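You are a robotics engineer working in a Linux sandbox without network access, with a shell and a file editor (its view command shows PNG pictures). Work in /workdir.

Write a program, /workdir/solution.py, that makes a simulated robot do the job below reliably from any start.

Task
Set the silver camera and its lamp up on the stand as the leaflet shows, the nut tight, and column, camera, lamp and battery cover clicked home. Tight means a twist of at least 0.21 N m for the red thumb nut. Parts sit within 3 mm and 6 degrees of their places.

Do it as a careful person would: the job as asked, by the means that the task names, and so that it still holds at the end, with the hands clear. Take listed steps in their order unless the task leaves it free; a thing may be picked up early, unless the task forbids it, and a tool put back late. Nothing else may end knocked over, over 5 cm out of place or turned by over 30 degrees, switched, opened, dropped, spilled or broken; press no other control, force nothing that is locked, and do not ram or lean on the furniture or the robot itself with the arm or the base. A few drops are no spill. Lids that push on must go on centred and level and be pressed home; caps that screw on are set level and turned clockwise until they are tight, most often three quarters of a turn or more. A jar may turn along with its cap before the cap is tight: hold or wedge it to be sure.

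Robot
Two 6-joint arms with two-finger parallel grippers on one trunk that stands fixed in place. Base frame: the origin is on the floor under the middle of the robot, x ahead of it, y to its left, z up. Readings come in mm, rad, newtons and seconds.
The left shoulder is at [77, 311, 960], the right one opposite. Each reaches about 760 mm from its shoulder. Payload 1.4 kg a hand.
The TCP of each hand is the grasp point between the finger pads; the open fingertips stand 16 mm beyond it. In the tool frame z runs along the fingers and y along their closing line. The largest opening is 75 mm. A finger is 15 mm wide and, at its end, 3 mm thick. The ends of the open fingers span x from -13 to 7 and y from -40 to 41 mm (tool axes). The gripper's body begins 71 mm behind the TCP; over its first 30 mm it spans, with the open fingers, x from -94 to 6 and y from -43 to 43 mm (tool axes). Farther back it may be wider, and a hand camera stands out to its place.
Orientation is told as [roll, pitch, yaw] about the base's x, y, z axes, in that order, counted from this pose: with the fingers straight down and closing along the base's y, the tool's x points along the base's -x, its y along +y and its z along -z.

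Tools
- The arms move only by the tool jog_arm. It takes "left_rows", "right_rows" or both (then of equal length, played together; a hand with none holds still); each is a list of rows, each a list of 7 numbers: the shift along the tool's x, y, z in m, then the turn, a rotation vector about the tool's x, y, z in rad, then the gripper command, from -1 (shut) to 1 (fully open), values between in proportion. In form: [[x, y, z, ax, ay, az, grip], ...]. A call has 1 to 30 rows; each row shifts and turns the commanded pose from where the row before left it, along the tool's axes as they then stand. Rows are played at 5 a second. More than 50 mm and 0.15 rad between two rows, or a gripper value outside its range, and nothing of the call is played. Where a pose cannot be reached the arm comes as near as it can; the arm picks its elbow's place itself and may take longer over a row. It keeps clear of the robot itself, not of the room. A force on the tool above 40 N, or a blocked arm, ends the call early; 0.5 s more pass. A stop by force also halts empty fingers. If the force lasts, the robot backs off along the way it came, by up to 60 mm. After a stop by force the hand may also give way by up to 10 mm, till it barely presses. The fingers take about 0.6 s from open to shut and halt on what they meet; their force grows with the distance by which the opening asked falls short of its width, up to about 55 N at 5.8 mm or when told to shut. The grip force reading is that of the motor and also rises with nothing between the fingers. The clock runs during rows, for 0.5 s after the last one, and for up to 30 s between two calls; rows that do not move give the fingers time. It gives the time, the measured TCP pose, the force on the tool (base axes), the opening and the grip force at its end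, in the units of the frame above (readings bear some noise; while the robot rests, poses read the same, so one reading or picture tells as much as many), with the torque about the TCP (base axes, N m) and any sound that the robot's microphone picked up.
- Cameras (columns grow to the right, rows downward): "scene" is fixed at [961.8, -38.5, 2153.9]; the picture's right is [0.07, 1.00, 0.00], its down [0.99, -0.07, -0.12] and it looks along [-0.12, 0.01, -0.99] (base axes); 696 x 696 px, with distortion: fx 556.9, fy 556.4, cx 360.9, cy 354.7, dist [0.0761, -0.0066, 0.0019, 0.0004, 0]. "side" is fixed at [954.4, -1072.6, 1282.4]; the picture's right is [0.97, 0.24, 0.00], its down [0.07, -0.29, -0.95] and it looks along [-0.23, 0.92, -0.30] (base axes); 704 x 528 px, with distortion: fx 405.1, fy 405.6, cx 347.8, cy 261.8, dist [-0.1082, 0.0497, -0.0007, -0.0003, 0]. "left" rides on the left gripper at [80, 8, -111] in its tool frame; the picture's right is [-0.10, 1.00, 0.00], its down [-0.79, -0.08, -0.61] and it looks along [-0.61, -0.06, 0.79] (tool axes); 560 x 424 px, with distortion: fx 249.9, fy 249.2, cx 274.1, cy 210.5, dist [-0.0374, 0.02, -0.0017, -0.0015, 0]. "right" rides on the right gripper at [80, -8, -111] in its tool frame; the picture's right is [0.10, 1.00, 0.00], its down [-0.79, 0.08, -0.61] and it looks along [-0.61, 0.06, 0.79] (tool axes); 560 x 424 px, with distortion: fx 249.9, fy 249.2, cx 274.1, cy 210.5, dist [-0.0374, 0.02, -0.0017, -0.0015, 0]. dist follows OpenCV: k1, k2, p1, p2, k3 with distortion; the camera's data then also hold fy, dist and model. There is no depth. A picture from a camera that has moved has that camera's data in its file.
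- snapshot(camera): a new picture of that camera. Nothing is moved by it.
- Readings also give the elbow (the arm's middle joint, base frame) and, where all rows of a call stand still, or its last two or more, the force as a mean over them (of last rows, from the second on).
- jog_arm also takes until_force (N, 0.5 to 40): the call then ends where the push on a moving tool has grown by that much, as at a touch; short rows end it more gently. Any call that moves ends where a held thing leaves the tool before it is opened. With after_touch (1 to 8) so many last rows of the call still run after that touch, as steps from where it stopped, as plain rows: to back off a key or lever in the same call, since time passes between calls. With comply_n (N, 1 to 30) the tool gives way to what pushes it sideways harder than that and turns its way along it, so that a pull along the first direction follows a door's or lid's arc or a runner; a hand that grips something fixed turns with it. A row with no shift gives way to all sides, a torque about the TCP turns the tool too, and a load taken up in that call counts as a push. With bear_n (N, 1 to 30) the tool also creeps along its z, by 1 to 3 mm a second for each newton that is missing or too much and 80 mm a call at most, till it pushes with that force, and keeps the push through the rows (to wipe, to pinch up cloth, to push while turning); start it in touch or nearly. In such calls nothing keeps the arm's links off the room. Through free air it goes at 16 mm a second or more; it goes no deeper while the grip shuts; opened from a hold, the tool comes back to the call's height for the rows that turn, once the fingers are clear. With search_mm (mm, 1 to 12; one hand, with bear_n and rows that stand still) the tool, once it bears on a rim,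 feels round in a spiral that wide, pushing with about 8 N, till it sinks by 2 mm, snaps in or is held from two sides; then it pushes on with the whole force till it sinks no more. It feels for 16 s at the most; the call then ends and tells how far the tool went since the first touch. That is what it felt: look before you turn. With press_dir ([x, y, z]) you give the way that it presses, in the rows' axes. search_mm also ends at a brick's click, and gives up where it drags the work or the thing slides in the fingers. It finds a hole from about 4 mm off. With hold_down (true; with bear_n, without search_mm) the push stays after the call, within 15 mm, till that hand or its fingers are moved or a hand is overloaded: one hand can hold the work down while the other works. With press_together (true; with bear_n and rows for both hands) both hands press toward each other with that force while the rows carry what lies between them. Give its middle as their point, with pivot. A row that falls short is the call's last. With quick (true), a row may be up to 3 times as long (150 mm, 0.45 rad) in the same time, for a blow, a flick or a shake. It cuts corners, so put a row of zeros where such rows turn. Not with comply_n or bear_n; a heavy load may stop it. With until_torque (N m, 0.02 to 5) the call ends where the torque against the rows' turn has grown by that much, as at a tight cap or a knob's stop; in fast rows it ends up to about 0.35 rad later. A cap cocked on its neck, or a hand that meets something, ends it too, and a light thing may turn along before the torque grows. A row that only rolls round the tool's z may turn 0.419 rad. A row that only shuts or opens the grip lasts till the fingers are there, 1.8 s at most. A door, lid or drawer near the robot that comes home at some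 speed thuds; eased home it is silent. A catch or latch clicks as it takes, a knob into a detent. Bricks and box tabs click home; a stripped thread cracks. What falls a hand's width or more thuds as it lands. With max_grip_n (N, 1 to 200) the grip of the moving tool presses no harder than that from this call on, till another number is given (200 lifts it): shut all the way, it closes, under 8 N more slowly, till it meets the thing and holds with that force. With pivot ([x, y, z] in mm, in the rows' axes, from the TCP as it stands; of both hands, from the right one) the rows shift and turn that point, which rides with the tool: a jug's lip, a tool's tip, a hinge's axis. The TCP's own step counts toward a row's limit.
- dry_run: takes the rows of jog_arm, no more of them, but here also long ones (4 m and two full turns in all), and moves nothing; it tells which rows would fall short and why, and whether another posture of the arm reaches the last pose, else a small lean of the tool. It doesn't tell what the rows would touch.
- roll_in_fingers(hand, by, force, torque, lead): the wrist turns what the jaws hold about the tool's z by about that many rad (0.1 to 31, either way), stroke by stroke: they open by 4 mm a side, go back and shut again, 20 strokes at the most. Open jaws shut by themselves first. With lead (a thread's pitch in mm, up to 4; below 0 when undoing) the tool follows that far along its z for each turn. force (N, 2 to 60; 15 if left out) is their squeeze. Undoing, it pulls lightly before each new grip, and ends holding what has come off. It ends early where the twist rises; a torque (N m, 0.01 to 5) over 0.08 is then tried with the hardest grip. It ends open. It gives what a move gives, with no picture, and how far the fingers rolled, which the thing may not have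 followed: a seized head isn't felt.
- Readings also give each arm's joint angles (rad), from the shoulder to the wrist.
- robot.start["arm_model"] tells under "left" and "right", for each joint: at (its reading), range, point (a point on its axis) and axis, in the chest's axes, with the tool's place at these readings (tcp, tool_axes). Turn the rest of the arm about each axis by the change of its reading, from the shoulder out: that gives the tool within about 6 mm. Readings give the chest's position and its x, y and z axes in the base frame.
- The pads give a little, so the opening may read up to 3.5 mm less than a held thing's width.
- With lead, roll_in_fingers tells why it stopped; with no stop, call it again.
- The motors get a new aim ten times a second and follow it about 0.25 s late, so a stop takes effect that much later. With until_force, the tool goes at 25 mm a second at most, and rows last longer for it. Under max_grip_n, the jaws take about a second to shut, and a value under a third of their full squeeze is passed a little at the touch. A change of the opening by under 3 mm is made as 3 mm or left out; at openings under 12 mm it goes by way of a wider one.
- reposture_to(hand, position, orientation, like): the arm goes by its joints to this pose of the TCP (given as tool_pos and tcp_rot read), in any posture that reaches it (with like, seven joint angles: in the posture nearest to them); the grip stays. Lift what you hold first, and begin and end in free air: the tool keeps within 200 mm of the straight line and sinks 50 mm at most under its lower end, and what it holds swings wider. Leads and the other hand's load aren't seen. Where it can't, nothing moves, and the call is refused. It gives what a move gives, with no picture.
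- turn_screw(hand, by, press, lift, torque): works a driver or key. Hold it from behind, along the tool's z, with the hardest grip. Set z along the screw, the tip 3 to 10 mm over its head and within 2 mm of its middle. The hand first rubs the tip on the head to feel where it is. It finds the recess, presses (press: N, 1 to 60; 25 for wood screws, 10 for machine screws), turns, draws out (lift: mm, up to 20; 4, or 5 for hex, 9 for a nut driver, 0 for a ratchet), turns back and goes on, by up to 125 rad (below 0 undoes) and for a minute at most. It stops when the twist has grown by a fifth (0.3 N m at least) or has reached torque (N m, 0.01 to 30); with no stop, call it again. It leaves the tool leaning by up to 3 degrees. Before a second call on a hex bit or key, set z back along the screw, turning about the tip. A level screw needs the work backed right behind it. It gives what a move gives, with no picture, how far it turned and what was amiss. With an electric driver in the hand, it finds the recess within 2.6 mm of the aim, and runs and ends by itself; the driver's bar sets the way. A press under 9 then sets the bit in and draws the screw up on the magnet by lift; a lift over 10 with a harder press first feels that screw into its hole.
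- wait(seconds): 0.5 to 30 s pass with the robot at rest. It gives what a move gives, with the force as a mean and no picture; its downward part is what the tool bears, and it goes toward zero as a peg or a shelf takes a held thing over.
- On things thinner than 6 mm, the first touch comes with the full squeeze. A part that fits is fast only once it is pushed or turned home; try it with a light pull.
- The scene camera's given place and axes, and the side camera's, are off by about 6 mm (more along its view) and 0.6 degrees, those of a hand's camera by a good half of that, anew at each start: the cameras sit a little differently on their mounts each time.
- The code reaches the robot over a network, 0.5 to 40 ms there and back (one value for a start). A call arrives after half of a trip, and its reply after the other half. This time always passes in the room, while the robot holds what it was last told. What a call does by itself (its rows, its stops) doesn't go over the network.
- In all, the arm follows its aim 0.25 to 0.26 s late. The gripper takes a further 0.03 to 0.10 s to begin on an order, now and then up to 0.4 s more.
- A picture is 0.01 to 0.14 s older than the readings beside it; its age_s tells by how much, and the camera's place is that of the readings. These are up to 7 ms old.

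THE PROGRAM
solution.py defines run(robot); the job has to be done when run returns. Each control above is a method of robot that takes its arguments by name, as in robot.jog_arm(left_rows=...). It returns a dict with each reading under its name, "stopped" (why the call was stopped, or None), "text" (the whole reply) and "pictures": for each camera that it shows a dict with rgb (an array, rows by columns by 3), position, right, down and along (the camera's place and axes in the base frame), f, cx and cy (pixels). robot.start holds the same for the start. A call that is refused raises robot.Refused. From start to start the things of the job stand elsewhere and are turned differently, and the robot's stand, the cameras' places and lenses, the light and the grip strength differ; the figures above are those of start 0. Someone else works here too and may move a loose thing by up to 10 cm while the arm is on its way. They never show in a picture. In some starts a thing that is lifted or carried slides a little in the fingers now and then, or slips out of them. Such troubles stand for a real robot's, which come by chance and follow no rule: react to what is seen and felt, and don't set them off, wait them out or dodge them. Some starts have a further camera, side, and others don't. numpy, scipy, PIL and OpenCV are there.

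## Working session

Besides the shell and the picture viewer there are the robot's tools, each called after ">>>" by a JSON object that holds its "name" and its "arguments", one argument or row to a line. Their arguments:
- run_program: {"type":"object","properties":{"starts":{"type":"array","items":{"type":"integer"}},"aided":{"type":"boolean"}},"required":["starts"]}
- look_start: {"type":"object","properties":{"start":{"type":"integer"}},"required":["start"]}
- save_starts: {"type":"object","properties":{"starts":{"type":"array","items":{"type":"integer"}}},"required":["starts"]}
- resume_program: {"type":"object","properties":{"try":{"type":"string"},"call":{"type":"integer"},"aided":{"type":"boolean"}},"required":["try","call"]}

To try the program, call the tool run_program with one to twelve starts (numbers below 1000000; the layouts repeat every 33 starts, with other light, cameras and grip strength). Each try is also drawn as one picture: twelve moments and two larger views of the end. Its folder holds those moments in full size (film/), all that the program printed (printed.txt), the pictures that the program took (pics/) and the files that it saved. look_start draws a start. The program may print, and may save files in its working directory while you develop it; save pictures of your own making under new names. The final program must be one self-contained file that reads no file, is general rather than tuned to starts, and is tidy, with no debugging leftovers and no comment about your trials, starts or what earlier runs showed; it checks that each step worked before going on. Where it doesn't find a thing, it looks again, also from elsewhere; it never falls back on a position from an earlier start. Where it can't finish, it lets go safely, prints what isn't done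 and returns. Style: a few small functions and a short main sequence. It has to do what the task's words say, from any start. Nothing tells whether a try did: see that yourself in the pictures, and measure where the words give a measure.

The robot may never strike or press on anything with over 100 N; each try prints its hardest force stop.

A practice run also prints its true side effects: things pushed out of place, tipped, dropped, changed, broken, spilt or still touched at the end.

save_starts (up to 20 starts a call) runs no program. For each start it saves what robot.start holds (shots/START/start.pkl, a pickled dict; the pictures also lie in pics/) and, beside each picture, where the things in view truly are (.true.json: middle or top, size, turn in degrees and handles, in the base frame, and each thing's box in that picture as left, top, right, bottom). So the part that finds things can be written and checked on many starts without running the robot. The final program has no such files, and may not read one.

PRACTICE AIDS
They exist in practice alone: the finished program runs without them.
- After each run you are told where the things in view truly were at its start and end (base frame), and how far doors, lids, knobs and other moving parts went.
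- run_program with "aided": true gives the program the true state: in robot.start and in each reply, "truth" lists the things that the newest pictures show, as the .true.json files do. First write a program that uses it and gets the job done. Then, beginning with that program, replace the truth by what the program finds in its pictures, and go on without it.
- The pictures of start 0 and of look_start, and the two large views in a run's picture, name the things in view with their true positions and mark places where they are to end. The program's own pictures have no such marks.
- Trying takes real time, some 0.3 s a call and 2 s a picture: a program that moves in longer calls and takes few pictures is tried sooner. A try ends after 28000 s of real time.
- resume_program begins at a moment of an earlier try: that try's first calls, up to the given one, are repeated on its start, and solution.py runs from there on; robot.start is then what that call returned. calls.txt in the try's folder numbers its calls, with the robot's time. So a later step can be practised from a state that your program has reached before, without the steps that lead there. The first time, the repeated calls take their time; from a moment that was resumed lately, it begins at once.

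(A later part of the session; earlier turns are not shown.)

```bash
cd /workdir && cat src/e_chain.py src/f_belief.py src/g_arm.py src/i_space.py
```

```text
# ---------------------------------------------------------------- kinematics

def spin(axis, angles):
    """Rotation matrices about one axis."""
    K = skew(axis)
    return np.eye(3) + np.sin(angles)[..., None, None] * K + (1 - np.cos(angles))[..., None, None] * (K @ K)


def wrap(a):
    return (a + np.pi) % (2 * np.pi) - np.pi


def swing(a, b, axis):
    """The angle that turns a into b about the axis."""
    return np.arctan2((np.cross(a, b) * axis).sum(-1), (a * b).sum(-1) - (a * axis).sum(-1) * (b * axis).sum(-1))


class Chain:
    """One arm's six joints: a turn of the base, three pitches in one plane, the wrist's yaw and its roll."""
    USED = [0, 1, 3, 4, 5, 6]

    def __init__(self, start, side):
        model = start['arm_model'][side]
        chest = pose(start['chest position'], Rotation.from_matrix(np.transpose(start['chest axes'])).as_matrix())
        self.rest, self.range, points, axes = (np.array(model[k], float)[self.USED] for k in ('at', 'range', 'point', 'axis'))
        self.points, self.axes = apply(chest, points), unit(axes) @ chest[:3, :3].T
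        self.tool = chest @ pose(model['tcp'], Rotation.from_matrix(np.transpose(model['tool_axes'])).as_matrix())
        self.wrist = self.points[4] + self.axes[4] * ((self.points[5] - self.points[4]) @ self.axes[4])

    def links(self, q):
        """How each link has moved from the model's rest, for any number of postures."""
        q = np.asarray(q) - self.rest
        out = np.zeros(q.shape + (4, 4))
        out[..., 3, 3] = 1
        for j in range(6):
            R = out[..., j, :3, :3] = spin(self.axes[j], q[..., j])
            out[..., j, :3, 3] = self.points[j] - R @ self.points[j]
            if j:
                out[..., j, :, :] = out[..., j - 1, :, :] @ out[..., j, :, :]
        return out

    def forward(self, q):
        return self.links(q)[..., 5, :, :] @ self.tool

    def joints(self, q):
        """A point on each joint's axis, and the axis."""
        links = self.links(q)
        return ((links[..., :3, :3] @ self.points[..., None])[..., 0] + links[..., :3, 3],
                (links[..., :3, :3] @ self.axes[..., None])[..., 0])

    def jacobian(self, q):
        """The tool's twist, in its own axes, for a turn of each joint."""
        (points, axes), T = self.joints(q), self.forward(q)
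        return np.c_[np.cross(axes, T[:3, 3] - points) @ T[:3, :3], axes @ T[:3, :3]].T

    def solve(self, T):
        """The postures that give the tool poses T, and how many radians they keep from any limit."""
        (p0, p1, p2, p3, _, _), (a0, pitch, _, _, a4, a5) = self.points, self.axes
        motion = T @ inv(self.tool)
        wrist = motion[..., :3, :3] @ self.wrist + motion[..., :3, 3] - p0
        base = swing(np.cross(pitch, Z), wrist, a0)
        back = spin(a0, -base)
        R, wrist = back @ motion[..., :3, :3], (back @ wrist[..., None])[..., 0] + p0
        roll_axis = R @ a5
        yaw_axis = unit(np.cross(pitch, roll_axis)) * np.sign(np.cross(pitch, a5) @ a4)
        total = swing(a4, yaw_axis, pitch)
        pitched = spin(pitch, total)
        R = np.swapaxes(pitched, -1, -2) @ R
        yaw = swing(a5, R @ a5, a4)
        roll = swing(pitch, spin(a4, -yaw) @ R @ pitch, a5)
        reach = wrist - pitched @ (self.wrist - p3) - p1
        upper, fore = np.linalg.norm(p2 - p1), np.linalg.norm(p3 - p2)
        cosine = ((reach ** 2).sum(-1) - upper ** 2 - fore ** 2) / (2 * upper * fore)
        bend, bend_at_rest = np.arccos(np.clip(cosine, -1, 1)), swing(p2 - p1, p3 - p2, pitch)
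        elbow = np.sign(bend_at_rest) * bend - bend_at_rest
        shoulder = swing(p2 - p1 + spin(pitch, elbow) @ (p3 - p2), reach, pitch)
        q = self.rest + np.stack([base, shoulder, elbow, total - shoulder - elbow, yaw, roll], -1)
        q = wrap(q - self.range.mean(1)) + self.range.mean(1)
        slack = np.minimum(q - self.range[:, 0], self.range[:, 1] - q).min(-1)
        return q, np.minimum(slack, .5 * (bend - .25) - (cosine - 1).clip(min=0))

    def weight(self, q):
        """Roughly the torque (N m) of the arm's own weight on each joint."""
        points, axes = self.joints(q)
        hand = apply(self.forward(q), [-44, 0, -100])
        places = np.array([(points[1] + points[2]) / 2, points[2], (points[2] + points[3]) / 2, points[3], points[4], hand])
        carried = (np.array([1, 1, 2, 2, 3, 5]) >= np.arange(6)[:, None]) * [.6, .9, .5, .45, .45, .75]
        return (np.cross(places - points[:, None], -Z * .00981) @ axes[..., None] * carried[..., None]).sum((1, 2))
# ---------------------------------------------------------------- what is believed of every pose (a Kalman filter)

class Belief:
    """The joint uncertainty of all frames; each frame owns a slot of the state and takes its corrections."""
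    SIZE = 200

    def __init__(self):
        self.P, self.frames, self.used = np.zeros((self.SIZE, self.SIZE)), [], 0

    def allot(self, frame, cov):
        slot = slice(self.used, self.used + len(cov))
        self.P[slot, slot], self.used = cov, slot.stop
        self.frames.append(frame)
        return slot

    def relative(self, a, b):
        """The pose of b seen from a (None is the room), its dependence on the state, and its covariance."""
        T, H = b.place(), b.jacobian()
        if a:
            T = inv(a.place()) @ T
            H = H - adjoint(inv(T)) @ a.jacobian()
        return T, H, H @ self.P @ H.T

    def measure(self, a, b, T, info, pull=np.zeros(6), floor=np.zeros((6, 6))):
        """Take in that b, seen from a, is at T, as surely as info says but never surer than floor."""
        damp = np.linalg.inv(np.eye(6) + info @ floor)
        info, pull, step = damp @ info, damp @ pull, np.zeros(self.SIZE)
        for _ in range(2):
            now, H, cov = self.relative(a, b)
            gain = self.P @ H.T @ np.linalg.inv(np.eye(6) + info @ cov)
            change = gain @ (pull + info @ (H @ step - twist_of(inv(T) @ now))) - step
            for frame in self.frames:
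                frame.correct(change[frame.slot])
            step += change
        self.P = self.P - gain @ info @ H @ self.P
        self.P = (self.P + self.P.T) / 2


class Frame:
    """A pose that rides on a parent frame, or stands in the room."""

    def __init__(self, belief, parent, T, cov):
        self.belief, self.parent, self.T = belief, parent, T
        self.slot = belief.allot(self, cov)

    def place(self):
        return self.parent.place() @ self.T if self.parent else self.T

    def jacobian(self):
        J = adjoint(inv(self.T)) @ self.parent.jacobian() if self.parent else np.zeros((6, Belief.SIZE))
        J[:, self.slot] += np.eye(6)
        return J

    def correct(self, step):
        self.T = self.T @ expand(step)

    def loosen(self, cov):
        self.belief.P[self.slot, self.slot] += cov

    def reset(self, parent, T, cov):
        self.parent, self.T = parent, T
        self.belief.P[self.slot, :] = self.belief.P[:, self.slot] = 0
        self.loosen(cov)

    def attach(self, parent):
        """Ride on another frame from now on, staying in place."""
        self.T, H, _ = self.belief.relative(parent, self)
        change = np.eye(Belief.SIZE)
        change[self.slot] = H
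        self.belief.P, self.parent = change @ self.belief.P @ change.T, parent

    def rides_on(self, frame):
        return self is frame or bool(self.parent) and self.parent.rides_on(frame)
# ---------------------------------------------------------------- the arms

STIFFNESS = np.array([80, 80, 80, 10, 10, 10.])
LAG = np.array([.0075, .022, .018, .017, .013, .013])
JUMP = np.array([.0015, .004, .0015, .003, .003, .002])
POSE_WEIGHT = np.array([.0035, .0035, .0035, 1, 1, 1])
WOBBLE = np.array([.1, .08, .1, .15, .15, .2]) * DEG
WEIGHT = dict(column=1.5, bracket=1, nut=.1, lamp=1, camera=2, cover=.1, battery=.2, filter=.1, diffuser=.1)
FINGERS_DOWN = turn(Y, 180)


class Arm(Frame):
    """A hand's true tool frame. Its state holds, for each joint, the reading's offset, sag, play and wobble."""

    def __init__(self, robot, belief, side):
        self.robot, self.side, self.chain = robot, side, Chain(robot.start, side)
        base = adjoint(pose(-self.chain.points[0]))
        base = Frame(belief, None, np.eye(4), np.linalg.inv(base) @ spread(2, 2, 2, .4, .4, .4) @ np.linalg.inv(base).T)
        sigma = np.array([[2] * 6, [.03, .04, .1, .2, .2, .2], [.06] * 6, WOBBLE / DEG]) * DEG
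        super().__init__(belief, base, None, np.diag(sigma.ravel() ** 2))
        self.errors = np.array([[0] * 6, [.05, .05, .1, .35, .35, .35], [.16, .1, .1, .15, .07, .07], [0] * 6]) * DEG
        self.camera = Frame(belief, self, MOUNT[side], MOUNT_SPREAD)
        self.q = self.aim = self.chain.rest
        self.grip, self.held, self.parked, self.adrift, self.links = 1, None, False, False, link_clouds(self.chain)
        self.read(robot.start)

    def told(self, reply):
        return pose(reply[self.side + '_tool_pos'], Rotation.from_euler('xyz', reply[self.side + '_tcp_rot']).as_matrix()) @ FINGERS_DOWN

    def read(self, reply):
        self.opening, self.squeeze = reply[self.side + '_gripper_width'], reply[self.side + '_finger_force']
        self.wrench = np.r_[reply[self.side + '_wrist_force'], reply[self.side + '_wrist_torque']]
        q = np.array(reply[self.side + '_joint angles'])[Chain.USED]
        J = self.chain.jacobian(q) * POSE_WEIGHT[:, None]
        self.moved(q + np.linalg.solve(J.T @ J + np.eye(6), J.T @ (POSE_WEIGHT * twist_of(inv(self.chain.forward(q)) @ self.told(reply)))))

    def moved(self, q):
        """Take in a new posture; the wobble is forgotten as the joints turn."""
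        fade = np.exp(-abs(q - self.q) / .1 - abs(q - self.q).max() / .4)
        wobble = np.arange(self.slot.stop - 6, self.slot.stop)
        self.belief.P[wobble] *= fade[:, None]
        self.belief.P[:, wobble] *= fade
        self.belief.P[wobble, wobble] += (1 - fade ** 2) * WOBBLE ** 2
        self.errors[3] *= fade
        self.q = q
        weight = self.chain.weight(q)
        load = weight - STIFFNESS * (self.aim - q)
        self.causes = np.array([np.ones(6), load, np.tanh(load / STIFFNESS / .007), np.ones(6)])
        self.lag = LAG + [0, .0021 * (weight[1] - 7), 0, .004 * (abs(weight[3]) - 1), 0, 0]
        self.correct(np.zeros(24))

    def correct(self, step):
        self.errors += step.reshape(4, 6)
        self.angles = self.q + (self.errors * self.causes).sum(0)
        self.T = self.chain.forward(self.angles)
        self.J = np.hstack(self.chain.jacobian(self.angles) * self.causes[:, None])

    def jacobian(self):
        J = adjoint(inv(self.T)) @ self.parent.jacobian()
        J[:, self.slot] += self.J
        return J

    def solve(self, T):
        """The readings at which the tool would truly be at T, and their distance from the limits."""
        q, slack = self.chain.solve(inv(self.parent.T) @ T)
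        q = q - (self.angles - self.q)
        return q, np.minimum(slack, np.minimum(q - self.chain.range[:, 0], self.chain.range[:, 1] - q).min(-1))

    def pose_at(self, q):
        return self.parent.T @ self.chain.forward(q + self.angles - self.q)

    def rows(self, aims):
        poses = self.chain.forward(np.vstack([self.aim, aims]))
        return [[*map(float, twist_of(inv(a) @ b) * [.001, .001, .001, 1, 1, 1]), float(self.grip)] for a, b in zip(poses, poses[1:])]

    def command(self, aims, hold=1, **options):
        """Play joint aims as rows, splitting those that are too long."""
        fine, last = [], self.aim
        for aim in np.clip(aims, *(self.chain.range + [.004, -.004]).T):
            step = twist_of(inv(self.chain.forward(last)) @ self.chain.forward(aim))
            count = int(max(np.linalg.norm(step[:3]) / 44, np.linalg.norm(step[3:]) / .13)) + 1
            fine += list(np.linspace(last, aim, count + 1)[1:])
            last = aim
        fine += [last] * hold
        for i in range(0, len(fine), 30):
            reply = self.robot.jog_arm(**{self.side + '_rows': self.rows(fine[i:i + 30])}, **options)
            self.aim = fine[i:i + 30][-1]
            self.read(reply)
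            self.other.read(reply)
            if reply['stopped'] or 'reach' in reply['text']:
                log('STOP', reply['stopped'], [l for l in reply['text'].split('\n') if 'reach' in l])
                self.aim, self.adrift = self.q, True
                break
        return reply

    def effort(self, force, at=np.eye(4)):
        """How far the aims must lead to push with this force (N, room axes) at the frame `at` of the tool."""
        J = adjoint(inv(at)) @ self.chain.jacobian(self.angles)
        return J[:3].T @ (self.place() @ at)[:3, :3].T @ force / 1000 / STIFFNESS

    def neutral(self):
        """The lead that just carries the load."""
        lead = np.array([0, -.003, 0, 0, 0, 0])
        if self.held:
            lead += self.effort(Z * WEIGHT[self.held.name], inv(self.place()) @ self.held.place() @ pose(self.held.shape.middle))
        return lead

    def follow(self, postures, push=np.zeros(3), **options):
        """Go through postures, each aim leading by what the joint's friction will hold back."""
        aims, last, neutral = [], self.q, self.neutral() + self.effort(push)
        lead = np.clip(self.aim - self.q - neutral, -self.lag, self.lag)
        for q in postures:
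            lead = np.clip(lead + 8 * (q - last), -self.lag, self.lag)
            aims.append(q + lead + neutral)
            last = q
        return self.command(aims, **options)

    def aim_for(self, goal, at, force):
        """The aim that leads the frame `at` toward a near goal, pushing with the force as well."""
        q = self.solve(goal @ inv(at))[0]
        return q + self.lag * np.tanh((q - self.q) / .002) + self.neutral() + self.effort(np.array(force, float), at)

    def bear(self, goal, at, force, rows=3):
        return self.command(np.linspace(self.aim, self.aim_for(goal, at, force), rows + 1)[1:])

    def line(self, T, step=25, **options):
        start = self.place()
        way = twist_of(inv(start) @ T)
        count = int(max(np.linalg.norm(way[:3]), 220 * np.linalg.norm(way[3:])) / step) + 1
        return self.follow(self.solve(np.array([blend(start, T, s) for s in np.linspace(0, 1, count + 1)[1:]]))[0], **options)

    def set_grip(self, opening, **options):
        self.grip = np.clip(opening / 37.5 - 1, -1, 1)
        return self.command([self.aim], hold=3, **options)

    def settle(self, goal, at=np.eye(4), tolerance=(1, 1, 1.5, 1.5, 1.5, 1), tries=6):
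        """Bring the frame `at` of the tool onto the goal, using the stickiest joints least."""
        scale = 1 / (np.array(tolerance) * [1, 1, 1, DEG, DEG, DEG])
        leads = {way: self.neutral() + way * self.lag for way in (1, -1)}
        for k in range(tries + 1):
            error = twist_of(inv(self.place() @ at) @ goal) * scale
            if abs(error).max() < 1 or k == tries:
                log('     settled', k, error / scale / [1, 1, 1, DEG, DEG, DEG])
                return abs(error).max() < 1
            J = adjoint(inv(at)) @ self.chain.jacobian(self.angles) * scale[:, None]
            options = []
            for moving in list(itertools.product((0, 1), repeat=6))[1:]:
                used = J * moving
                step = np.linalg.solve(used.T @ used + np.eye(6) * 300, used.T @ error)
                options.append((((error - used @ step) ** 2).sum() + ((used * JUMP) ** 2).sum(), step))
            step, before = min(options, key=lambda option: option[0])[1], self.q
            lead = np.where(step > 0, leads[1], np.where(step < 0, leads[-1], (leads[1] + leads[-1]) / 2))
            self.command(np.linspace(self.q + lead, self.q + step + lead, 3)[1:], hold=0)
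            for way in (1, -1):
                stuck = abs(self.q - before) < .0015
                leads[way] += (way * step > 0) * np.where(stuck, step + way * .002, .8 * (before + step - self.q))

    def resync(self):
        told = self.chain.forward(self.q)
        reply = self.robot.reposture_to(hand=self.side, position=list(map(float, told[:3, 3])), orientation=list(map(float, Rotation.from_matrix((told @ FINGERS_DOWN)[:3, :3]).as_euler('xyz'))))
        self.aim, self.adrift = self.q, False
        self.read(reply)
# ---------------------------------------------------------------- clearances and free paths

def surface(solids, spacing):
    """Points spread over the faces of convex solids."""
    points = []
    for _, corners in solids:
        for triangle in corners[ConvexHull(corners).simplices]:
            n = int(np.linalg.norm(triangle - np.roll(triangle, 1, 0), axis=1).max() / spacing * 1.5) + 1
            points.append(np.array([(i, j, n - i - j) for i in range(n + 1) for j in range(n + 1 - i)]) / n @ triangle)
    points = np.concatenate([corners for _, corners in solids] + points)
    return points[np.unique((points / spacing).round(), axis=0, return_index=True)[1]]


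class Cloud:
    """Balls that move together."""

    def __init__(self, points, sizes):
        self.points = np.array(points, float)
        self.sizes = sizes + np.zeros(len(self.points))
        self.middle = (self.points.min(0) + self.points.max(0)) / 2
        self.radius = (np.linalg.norm(self.points - self.middle, axis=1) + self.sizes).max()

    def gap(self, points):
        return (cdist(points, self.points) - self.sizes).min(1)


def finger_clouds(side):
    tip, root = surface(FINGERS[side].solids[:2], 3.5), surface(FINGERS[side].solids[2:5], 8)
    return [Cloud(tip, 0), Cloud(root, np.clip(-.1 * (root[:, 2] + 15), 0, 4))]


def camera_cloud(mount):
    box = apply(mount, [0, 0, -14])
    return Cloud(np.linspace(box, [-10, 0, -135], 7), [27] + [13] * 6)


def link_clouds(chain):
    p = chain.points
    return {1: Cloud(np.linspace(p[1], p[2], 8), 52), 2: Cloud(np.linspace(p[2], p[3], 8), np.linspace(66, 48, 8)),
            3: Cloud([p[3], chain.wrist, p[4], p[4] + 22 * unit(p[4] - chain.wrist)], [48, 42, 44, 40])}


FINGER_CLOUDS = {side: finger_clouds(side) for side in FINGERS}
PALM_CLOUD = Cloud(surface(PALM.solids, 14), 5)
CAMERA_CLOUDS = {side: camera_cloud(mount) for side, mount in MOUNT.items()}
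PART_CLOUDS = {name: Cloud(surface(shape.solids, 5), 0) for name, shape in SHAPES.items()}


def block(*limits):
    shape = Shape()
    shape.solid(box_corners(*limits))
    return shape.done(), np.eye(4)


FURNITURE = [block(100, 2000, -1500, 1500, 0, TABLE - 1.5), block(-200, 135, -400, 400, 850, 925), block(-200, 70, -70, 70, 0, 1600)]


def hand_clouds(side, T, opening):
    """The clouds of a hand at the tool poses T, each with its poses."""
    clouds = [(PALM_CLOUD, T), (CAMERA_CLOUDS[side], T)]
    for finger, pieces in FINGER_CLOUDS.items():
        moved = T.copy()
        moved[:, :3, 3] += T[:, :3, 1] * finger * np.reshape(opening, (-1, 1)) / 2
        clouds += [(cloud, moved) for cloud in pieces]
    return clouds


def hand_obstacles(side, T, opening):
    return gripper(T, opening) + [(CAMERA_CLOUDS[side], T)]


def arm_clouds(arm, q, opening):
    links = arm.parent.T @ arm.chain.links(q + arm.angles - arm.q)
    return hand_clouds(arm.side, links[:, 5] @ arm.chain.tool, opening) + [(c, links[:, j]) for j, c in arm.links.items() if j > 1]


def arm_obstacles(arm, q, opening):
    links = arm.parent.T @ arm.chain.links(q + arm.angles - arm.q)
    return hand_obstacles(arm.side, links[5] @ arm.chain.tool, opening) + [(c, links[j]) for j, c in arm.links.items()]


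def clearance(clouds, obstacles, most=30., least=-1.):
    """For each pose of the clouds, the gap to the nearest obstacle; it is exact only between least and most."""
    gaps = np.full(len(clouds[0][1]), float(most))
    middles = np.concatenate([T[:, :3, :3] @ cloud.middle + T[:, :3, 3] for cloud, T in clouds])
    for obstacle, place in obstacles if len(gaps) else ():
        back = inv(place)
        for (cloud, T), rough in zip(clouds, obstacle.gap(apply(back, middles)).reshape(len(clouds), -1)):
            near = np.flatnonzero((rough - cloud.radius < gaps) & (gaps > least))
            for some in np.split(near, range(200, len(near), 200)) if len(near) else ():
                M = back @ T[some]
                points = cloud.points @ M[:, :3, :3].transpose(0, 2, 1) + M[:, None, :3, 3]
                gaps[some] = np.minimum(gaps[some], (obstacle.gap(points.reshape(-1, 3)).reshape(len(some), -1) - cloud.sizes).min(1))
    return gaps


def plan_path(arm, goal, obstacles, opening):
    """Postures that lead to the goal with room to spare: straight if that is free, else by one or two others."""
    def room(q):
        clouds = arm_clouds(arm, q, opening)
        if arm.held:
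            clouds.append((PART_CLOUDS[arm.held.name], arm.pose_at(q) @ arm.held.T))
        return clearance(clouds, obstacles, 30)

    def travel(a, b):
        return np.linalg.norm((a - b) * JOINT_REACH, axis=-1)

    def leg(a, b):
        q = np.linspace(a, b, int(travel(a, b) / 12) + 2)[1:]
        needed = np.minimum(ends[0] + .2 * travel(q, arm.q), ends[1] + .2 * travel(q, goal)).clip(max=22)
        return q if all((room(q[s]) >= needed[s]).all() for s in (slice(0, None, 4), slice(None))) else None

    ends = np.minimum(room(np.array([arm.q, goal])) - 3, 10)
    straight = leg(arm.q, goal)
    if straight is not None:
        return straight
    rng = np.random.default_rng(0)
    share = rng.uniform(-.3, 1.3, (1500, 1)).clip(0, 1)
    vias = arm.q + share * (goal - arm.q) + (rng.normal(size=(1500, 6)) * [.3, .3, .3, .5, .4, .5] + [0, -.3, 0, 0, 0, 0]) * rng.uniform(.15, 1.5, (1500, 1))
    vias = vias[arm.solve(arm.pose_at(vias))[1] > .08]
    vias = vias[np.argsort(travel(arm.q, vias) + travel(vias, goal))]
    vias = vias[room(vias) > 25]
    outs, ins = [], []
    for via in np.r_[vias[:20], vias[20::8]]:
        out, back = leg(arm.q, via), leg(via, goal)
        if out is not None and back is not None:
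            return np.r_[out, back]
        outs += [] if out is None else [(via, out)]
        ins += [] if back is None else [(via, back)]
    for (a, out), (b, back) in itertools.product(outs[:8], ins[:8]):
        across = leg(a, b)
        if across is not None:
            return np.r_[out, across, back]
    return None


JOINT_REACH = np.array([500, 500, 420, 250, 200, 110])
```

```bash
cd /workdir && cat src/j_grasp.py src/k_moves.py src/l_route.py
```

```text
# ---------------------------------------------------------------- grasps

PAD = np.array([(x, 0, z) for z in np.arange(-12, 16.5, 2) for x in np.arange(6, -26, -2) if x > -9.4 - .7 * (11 - z)])
FINGERTIP = shift(z=-12)

# For each part: the axis that the fingers close along, the width there, and places for the fingertips.
HOLDS = {
    'column': [(X, 22, [(0, 0, z) for z in (25, 55, 78, 90)]), (Y, 16, [(0, 0, z) for z in (25, 55, 78, 90)])],
    'bracket': [(Y, 36, [(x, 0, z) for x in (0, -14, 14, -32, 32) for z in (1, 9)]),
                (Z, 9, [(x, y, 4.5) for x in (-28, 28) for y in (-3, 3)])],
    'nut': [(X, 30, [(0, y, 10) for y in (-4, 0, 4)])],
    'lamp': [(X, 69.5, [(0, y, z) for y in (1, 6) for z in (20, 40, 52, 58)]),
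             (Y, 29, [(x, .4, z) for x in (-12, -6, 0, 6, 12) for z in (50, 57)]),
             (Z, 70, [(x, y, 35) for x in (-24, 0, 24) for y in (-4, 2)])],
    'camera': [(Y, 31, [(-18, 0, 44), (-18, 0, 36), (-25, 0, 42), (-30, 0, 30), (40, 0, 45)]),
               (Z, 57.7, [(x, y, 28.8) for x in (-16, 0, 16, 30) for y in (-4, 2)])],
    'cover': [(Y, 26, [(x, 0, 9.5) for x in (-16, -5, 0, 5, 16)]), (X, 58, [(0, y, 9.5) for y in (-4, 0, 4)])],
    'battery': [(X, 14, [(0, y, z) for y in (0, 3) for z in (10, 24, 34, 39)])],
    'filter': [(Y, 3, [(-3, 0, 73), (3, 0, 73), (-22, 0, 50), (22, 0, 50)]), (X, 21, [(0, y, 73) for y in (-3, 3)]), (X, 64, [(0, 0, 35)])],
    'diffuser': [(Y, 3, [(-3, 0, 88), (3, 0, 88), (-22, 0, 50), (22, 0, 50)]), (X, 21, [(0, y, 86) for y in (-3, 3)]), (X, 64, [(0, 0, 35)])],
}
ROUND = {'nut': 18, 'battery': 18}
SYMMETRY = {'column': 2, 'cover': 2, 'filter': 2, 'diffuser': 2, **ROUND}


def turns_of(name):
    """The turns about its own axis that leave a part looking the same."""
    count = SYMMETRY.get(name, 1)
    return np.array([turn(Z, 360 * k / count) for k in range(count)])


class Grasps:
    """Ways to hold a part: tool poses in the part's frame, with the width held and a cost for a poor hold."""

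    def __init__(self, name):
        shape, found = SHAPES[name], []
        for axis, width, tips in HOLDS[name]:
            across = Z if axis is not Z else X
            frames = [pose(tip, np.c_[np.cross(way * axis, across), way * axis, across]) @ turn(Y, a) @ FINGERTIP
                      for tip in tips for way in (1, -1) for a in np.arange(0, 360, 7.5)]
            found += [(T, width) for T in frames]
        T, width = map(np.array, zip(*found))
        part = [(shape, np.eye(4))]
        free = np.min([clearance(hand_clouds('left', T @ shift(z=-back), wide(width)), part, 4) for back in (0, 15, 35)], 0)
        T, width, free = (a[free > 1] for a in (T, width, free))
        pads = [(PAD + Y * side * width[:, None, None] / 2) @ T[:, :3, :3].transpose(0, 2, 1) + T[:, None, :3, 3] for side in (1, -1)]
        touch = np.all([shape.gap(p.reshape(-1, 3)).reshape(len(T), -1) < 1.2 for p in pads], 0)
        area = touch.sum(1)
        centre = np.einsum('nk,nki->ni', touch, (pads[0] + pads[1]) / 2) / area.clip(min=1)[:, None]
        cost = 1.5 / np.sqrt(area.clip(min=1)) + .1 * (4 - free) + .015 * np.linalg.norm(centre[:, :2], axis=1)
        self.T, self.width, self.centre, self.cost = (a[area >= 4] for a in (T, width, centre, cost))


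def wide(width):
    """The opening with which to come at a part."""
    return np.minimum(np.maximum(width + 16, 22), 75)


def eased(width):
    """The opening with which to leave a part."""
    return np.minimum(np.maximum(width + 9, 14), 75)


GRASPS = functools.lru_cache(None)(Grasps)


def ease_of(arm, T, opening, moves, obstacles, load=None):
    """The cost of having the tool at each pose T, and at these moves from it; infinite where that cannot be."""
    poses = [move(T) for move in moves]
    postures, slack = map(np.array, zip(*[arm.solve(P) for P in poses]))
    cost = np.where(slack.min(0) > .07, 2 * (.25 - slack.min(0)).clip(min=0), np.inf)
    gap = np.full(len(T), 12.)
    for q in postures:
        ok = np.isfinite(cost) & (gap > 2.4)
        gap[ok] = np.minimum(gap[ok], clearance(arm_clouds(arm, q[ok], opening[ok]), obstacles, 12, 2.4))
    return np.where(gap > 2.4, cost + .04 * (12 - gap), np.inf)


def back(distance):
    return lambda T: T @ shift(z=-distance)


def up(distance):
    return lambda T: shift(z=distance) @ T
# ---------------------------------------------------------------- moving about

class Trouble(Exception):
    """A step did not work as it should."""


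def require(condition, what):
    if not condition:
        raise Trouble(what)


def obstacles(bench, *but):
    """Everything that stands in the way, the arms apart."""
    return FURNITURE + bench.scenery + [(p.shape, p.place()) for p in bench.parts if p not in but]


def body(arm):
    return arm_obstacles(arm, arm.q, arm.opening)


def go(bench, arm, q):
    """Move through free air to a posture; the other arm makes room if it must and can."""
    if arm.adrift:
        arm.resync()
    path = plan_path(arm, q, obstacles(bench, arm.held) + body(arm.other), arm.opening)
    if path is None and not arm.other.held and not arm.other.parked:
        park(bench, arm.other)
        path = plan_path(arm, q, obstacles(bench, arm.held) + body(arm.other), arm.opening)
    require(path is not None, 'no free way for the %s arm' % arm.side)
    arm.parked = False
    slow = np.minimum(np.arange(len(path)), np.arange(len(path))[::-1]) < 3
    reply = arm.follow(path[slow | (np.arange(len(path)) % 3 == 0)], hold=2)
    require(not reply['stopped'], 'the %s arm was stopped' % arm.side)


def park(bench, arm):
    if not arm.parked:
        arm.parked, side = True, np.sign(arm.chain.points[0, 1])
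        go(bench, arm, arm.solve(shift(270, 350 * side, 1050) @ turn(Y, -20) @ FINGERS_DOWN)[0])
        arm.parked = True


def settle_in_fingers(arm, part, hold):
    """The pads have centred and squared the part; it rides on the hand from now on."""
    slip = twist_of(inv(part.place() @ hold) @ arm.place()) * [1, 0, 1, 0, 1, 0]
    T = inv(hold @ expand(slip))
    part.reset(arm, T, in_part(T, spread(1.2, .4, 1.2, 1, 2.5, 1)))
    arm.held = part


def in_part(T, cov):
    return adjoint(inv(T)) @ cov @ adjoint(inv(T)).T


def approach(bench, arm, part, hold, width):
    """Come at a part along the open fingers, until it is between them."""
    def target(short=0):
        return part.place() @ hold @ shift(z=-short)

    arm.set_grip(wide(width))
    go(bench, arm, arm.solve(target(45))[0])
    require(bench.look(arm, True).get(part), 'the %s is not where it was' % part.name)
    arm.line(target(22), step=12)
    arm.settle(target(22), tolerance=(2.5, 1.5, 4, 3, 3, 3), tries=2)
    bench.look(arm)
    arm.line(target(), step=8)
    arm.settle(target(), tolerance=(1.5, 1, 1.5, 2.5, 2.5, 2.5), tries=3)
    log('   at grip', sc(inv(target()) @ arm.place()), arm.wrench[:3])


def grip(bench, arm, part, hold, width):
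    approach(bench, arm, part, hold, width)
    arm.set_grip(0, max_grip_n=200)
    log('   gripped', part.name, arm.opening, arm.squeeze, arm.wrench[:3])
    require(abs(arm.opening + 1 - width) < 3.5, 'the fingers missed the %s' % part.name)
    settle_in_fingers(arm, part, hold)
    arm.width = width


def check_held(bench, arm):
    """See how the part sits in the fingers; it may have slid since the last look."""
    part = arm.held
    require(abs(arm.opening + 1 - arm.width) < 4, 'the %s has left the fingers' % part.name)
    for slid in (1, 4):
        part.loosen(in_part(part.T, spread(slid, .1, slid, .3, 2 * slid, .3)))
        if bench.look(arm).get(part):
            return
    raise Trouble('the %s is not seen in the fingers' % part.name)


def lift(bench, arm, height):
    arm.line(shift(z=height) @ arm.place(), step=5, hold=2)
    check_held(bench, arm)


def withdraw(arm):
    """Open the fingers a little and draw them back."""
    arm.set_grip(eased(arm.width))
    arm.line(arm.place() @ shift(z=-40), step=10, hold=2)


def let_go(arm, base):
    arm.held.attach(base)
    arm.held = None
    arm.command([arm.q + arm.neutral()])
    withdraw(arm)
# ---------------------------------------------------------------- from where a part lies to its seat, by one hand or both

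RANDOM = np.random.default_rng(0)
MEETINGS = np.array([pose(p, R) for p, R in zip(RANDOM.uniform([330, -90, 990], [450, 90, 1110], (6000, 3)),
                                               Rotation.random(6000, random_state=0).as_matrix())])
Hold = collections.namedtuple('Hold', 'arm T width meeting', defaults=[None])


def picking(bench, arm, part, T, width):
    return ease_of(arm, part.place() @ T, wide(width), [back(0), back(45), up(35)], obstacles(bench, part))


def placing(bench, arm, seat, T, width):
    """For each hold: the cost of seating the part with it, the turn to give the part, and the height to let go at."""
    turns, costs = turns_of(seat.part.name), []
    poses = (seat.place() @ turns[:, None] @ T).reshape(-1, 4, 4)
    for height in seat.drops:
        moves = [up(height), lambda P: up(height)(back(40)(P)), up(seat.depth + 22)]
        costs.append(ease_of(arm, poses, np.tile(eased(width), len(turns)), moves, obstacles(bench, seat.part)) + .03 * height)
    costs = np.reshape(costs, (-1, len(T)))
    height, which = np.divmod(costs.argmin(0), len(turns))
    return costs.min(0), turns[which], np.array(seat.drops)[height]


def beside(giver, T, width):
    """The cost of each of the other hand's holds while the giver still holds on."""
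    side, gaps = giver.arm.other.side, np.full(len(T), 12.)
    for mine, theirs, opening, other_opening in ((0, 0, eased(giver.width), wide(width)), (0, 22, giver.width, wide(width)),
                                                 (20, 0, eased(giver.width), width), (0, 45, giver.width, wide(width))):
        ok = gaps > 4
        hand = hand_obstacles(giver.arm.side, giver.T @ shift(z=-mine), opening)
        gaps[ok] = np.minimum(gaps[ok], clearance(hand_clouds(side, T[ok] @ shift(z=-theirs), other_opening[ok]), hand, 12, 4))
    return np.where(gaps > 4, .08 * (12 - gaps), np.inf)


def meeting(bench, part, giver, taker):
    """A pose of the part in free air at which both hands can hold it, or None."""
    solved = [hold.arm.solve(MEETINGS @ hold.T @ shift(z=-away)) for hold in (giver, taker) for away in (0, 45)]
    slack = np.min([slack for _, slack in solved], 0)
    for i in [i for i in np.argsort(-slack)[:25] if slack[i] > .15]:
        mine, theirs = (np.array([q[i] for q, _ in pair]) for pair in (solved[:2], solved[2:]))
        links = arm_obstacles(giver.arm, mine[0], giver.width)[-3:]
        if (clearance(arm_clouds(giver.arm, mine, 75), obstacles(bench, part)).min() > 25
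                and clearance(arm_clouds(taker.arm, theirs, 75), obstacles(bench, part) + links).min() > 25):
            return MEETINGS[i]
    return None


def likeliest(costs, count):
    """The indices of some of the cheapest options, shuffled a little so that they differ."""
    return [i for i in np.argsort(costs + RANDOM.uniform(0, .25, len(costs)))[:count] if np.isfinite(costs[i])]


def plan_route(bench, seat):
    """The holds, one after the other, by which a part gets to its seat; it may be in a hand already."""
    part, grasps = seat.part, GRASPS(seat.part.name)
    turns = turns_of(part.name)
    T, width, own = (turns[:, None] @ grasps.T).reshape(-1, 4, 4), np.tile(grasps.width, len(turns)), np.tile(grasps.cost, len(turns))
    ends = {arm: np.tile(placing(bench, arm, seat, grasps.T, grasps.width)[0], len(turns)) for arm in bench.arms}

    def onward(giver, hand_overs):
        costs = own + (ends[giver.arm.other] if hand_overs == 1 else 0)
        some = np.array(likeliest(costs, 500), int)
        costs = costs[some] + beside(giver, T[some], width[some])
        for k in likeliest(costs, 12):
            taker = Hold(giver.arm.other, T[some[k]], width[some[k]])
            place = meeting(bench, part, giver, taker)
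            rest = None if place is None else onward(taker, 1) if hand_overs > 1 else (0, [])
            if rest:
                return costs[k] + rest[0] + .7, [taker._replace(meeting=place)] + rest[1]
        return None

    routes, firsts = [], []
    for arm in bench.arms:
        if arm.held is part:
            hold = Hold(arm, inv(part.T), arm.width)
            firsts.append((0, hold))
            routes.append((placing(bench, arm, seat, hold.T[None], np.array([hold.width]))[0][0], [hold]))
        elif arm.other.held is not part:
            costs = picking(bench, arm, part, T, width) + own
            firsts += [(costs[i], Hold(arm, T[i], width[i])) for i in likeliest(costs, 14)]
            routes += [(costs[i] + ends[arm][i], [Hold(arm, T[i], width[i])]) for i in [np.argmin(costs + ends[arm])]]
    routes = [route for route in routes if np.isfinite(route[0])]
    for hand_overs in (1, 2):
        if not routes:
            found = ((cost, hold, onward(hold, hand_overs)) for cost, hold in sorted(firsts, key=lambda first: first[0]))
            routes = list(itertools.islice(((cost + rest[0], [hold] + rest[1]) for cost, hold, rest in found if rest), 5))
    require(routes, 'no way to bring the %s to its place' % part.name)
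    cost, route = min(routes, key=lambda route: route[0])
    log('ROUTE', part.name, '%.2f' % cost, *[x for h in route for x in (h.arm.side, h.width, (h.T @ inv(FINGERTIP))[:3, 3], h.T[:3, 2])])
    return route


def hand_over(bench, taker):
    giver = taker.arm.other
    part = giver.held
    go(bench, giver, giver.solve(taker.meeting @ inv(part.T))[0])
    check_held(bench, giver)
    grip(bench, taker.arm, part, taker.T, taker.width)
    giver.held = None
    withdraw(giver)
    check_held(bench, taker.arm)
    park(bench, giver)


def fetch(bench, seat):
    """Get the part into a hand that can seat it, and return that arm."""
    route = plan_route(bench, seat)
    arm = route[0].arm
    if not arm.held:
        park(bench, arm.other)
        grip(bench, arm, seat.part, route[0].T, route[0].width)
        lift(bench, arm, 35)
    for hold in route[1:]:
        hand_over(bench, hold)
    return route[-1].arm
```

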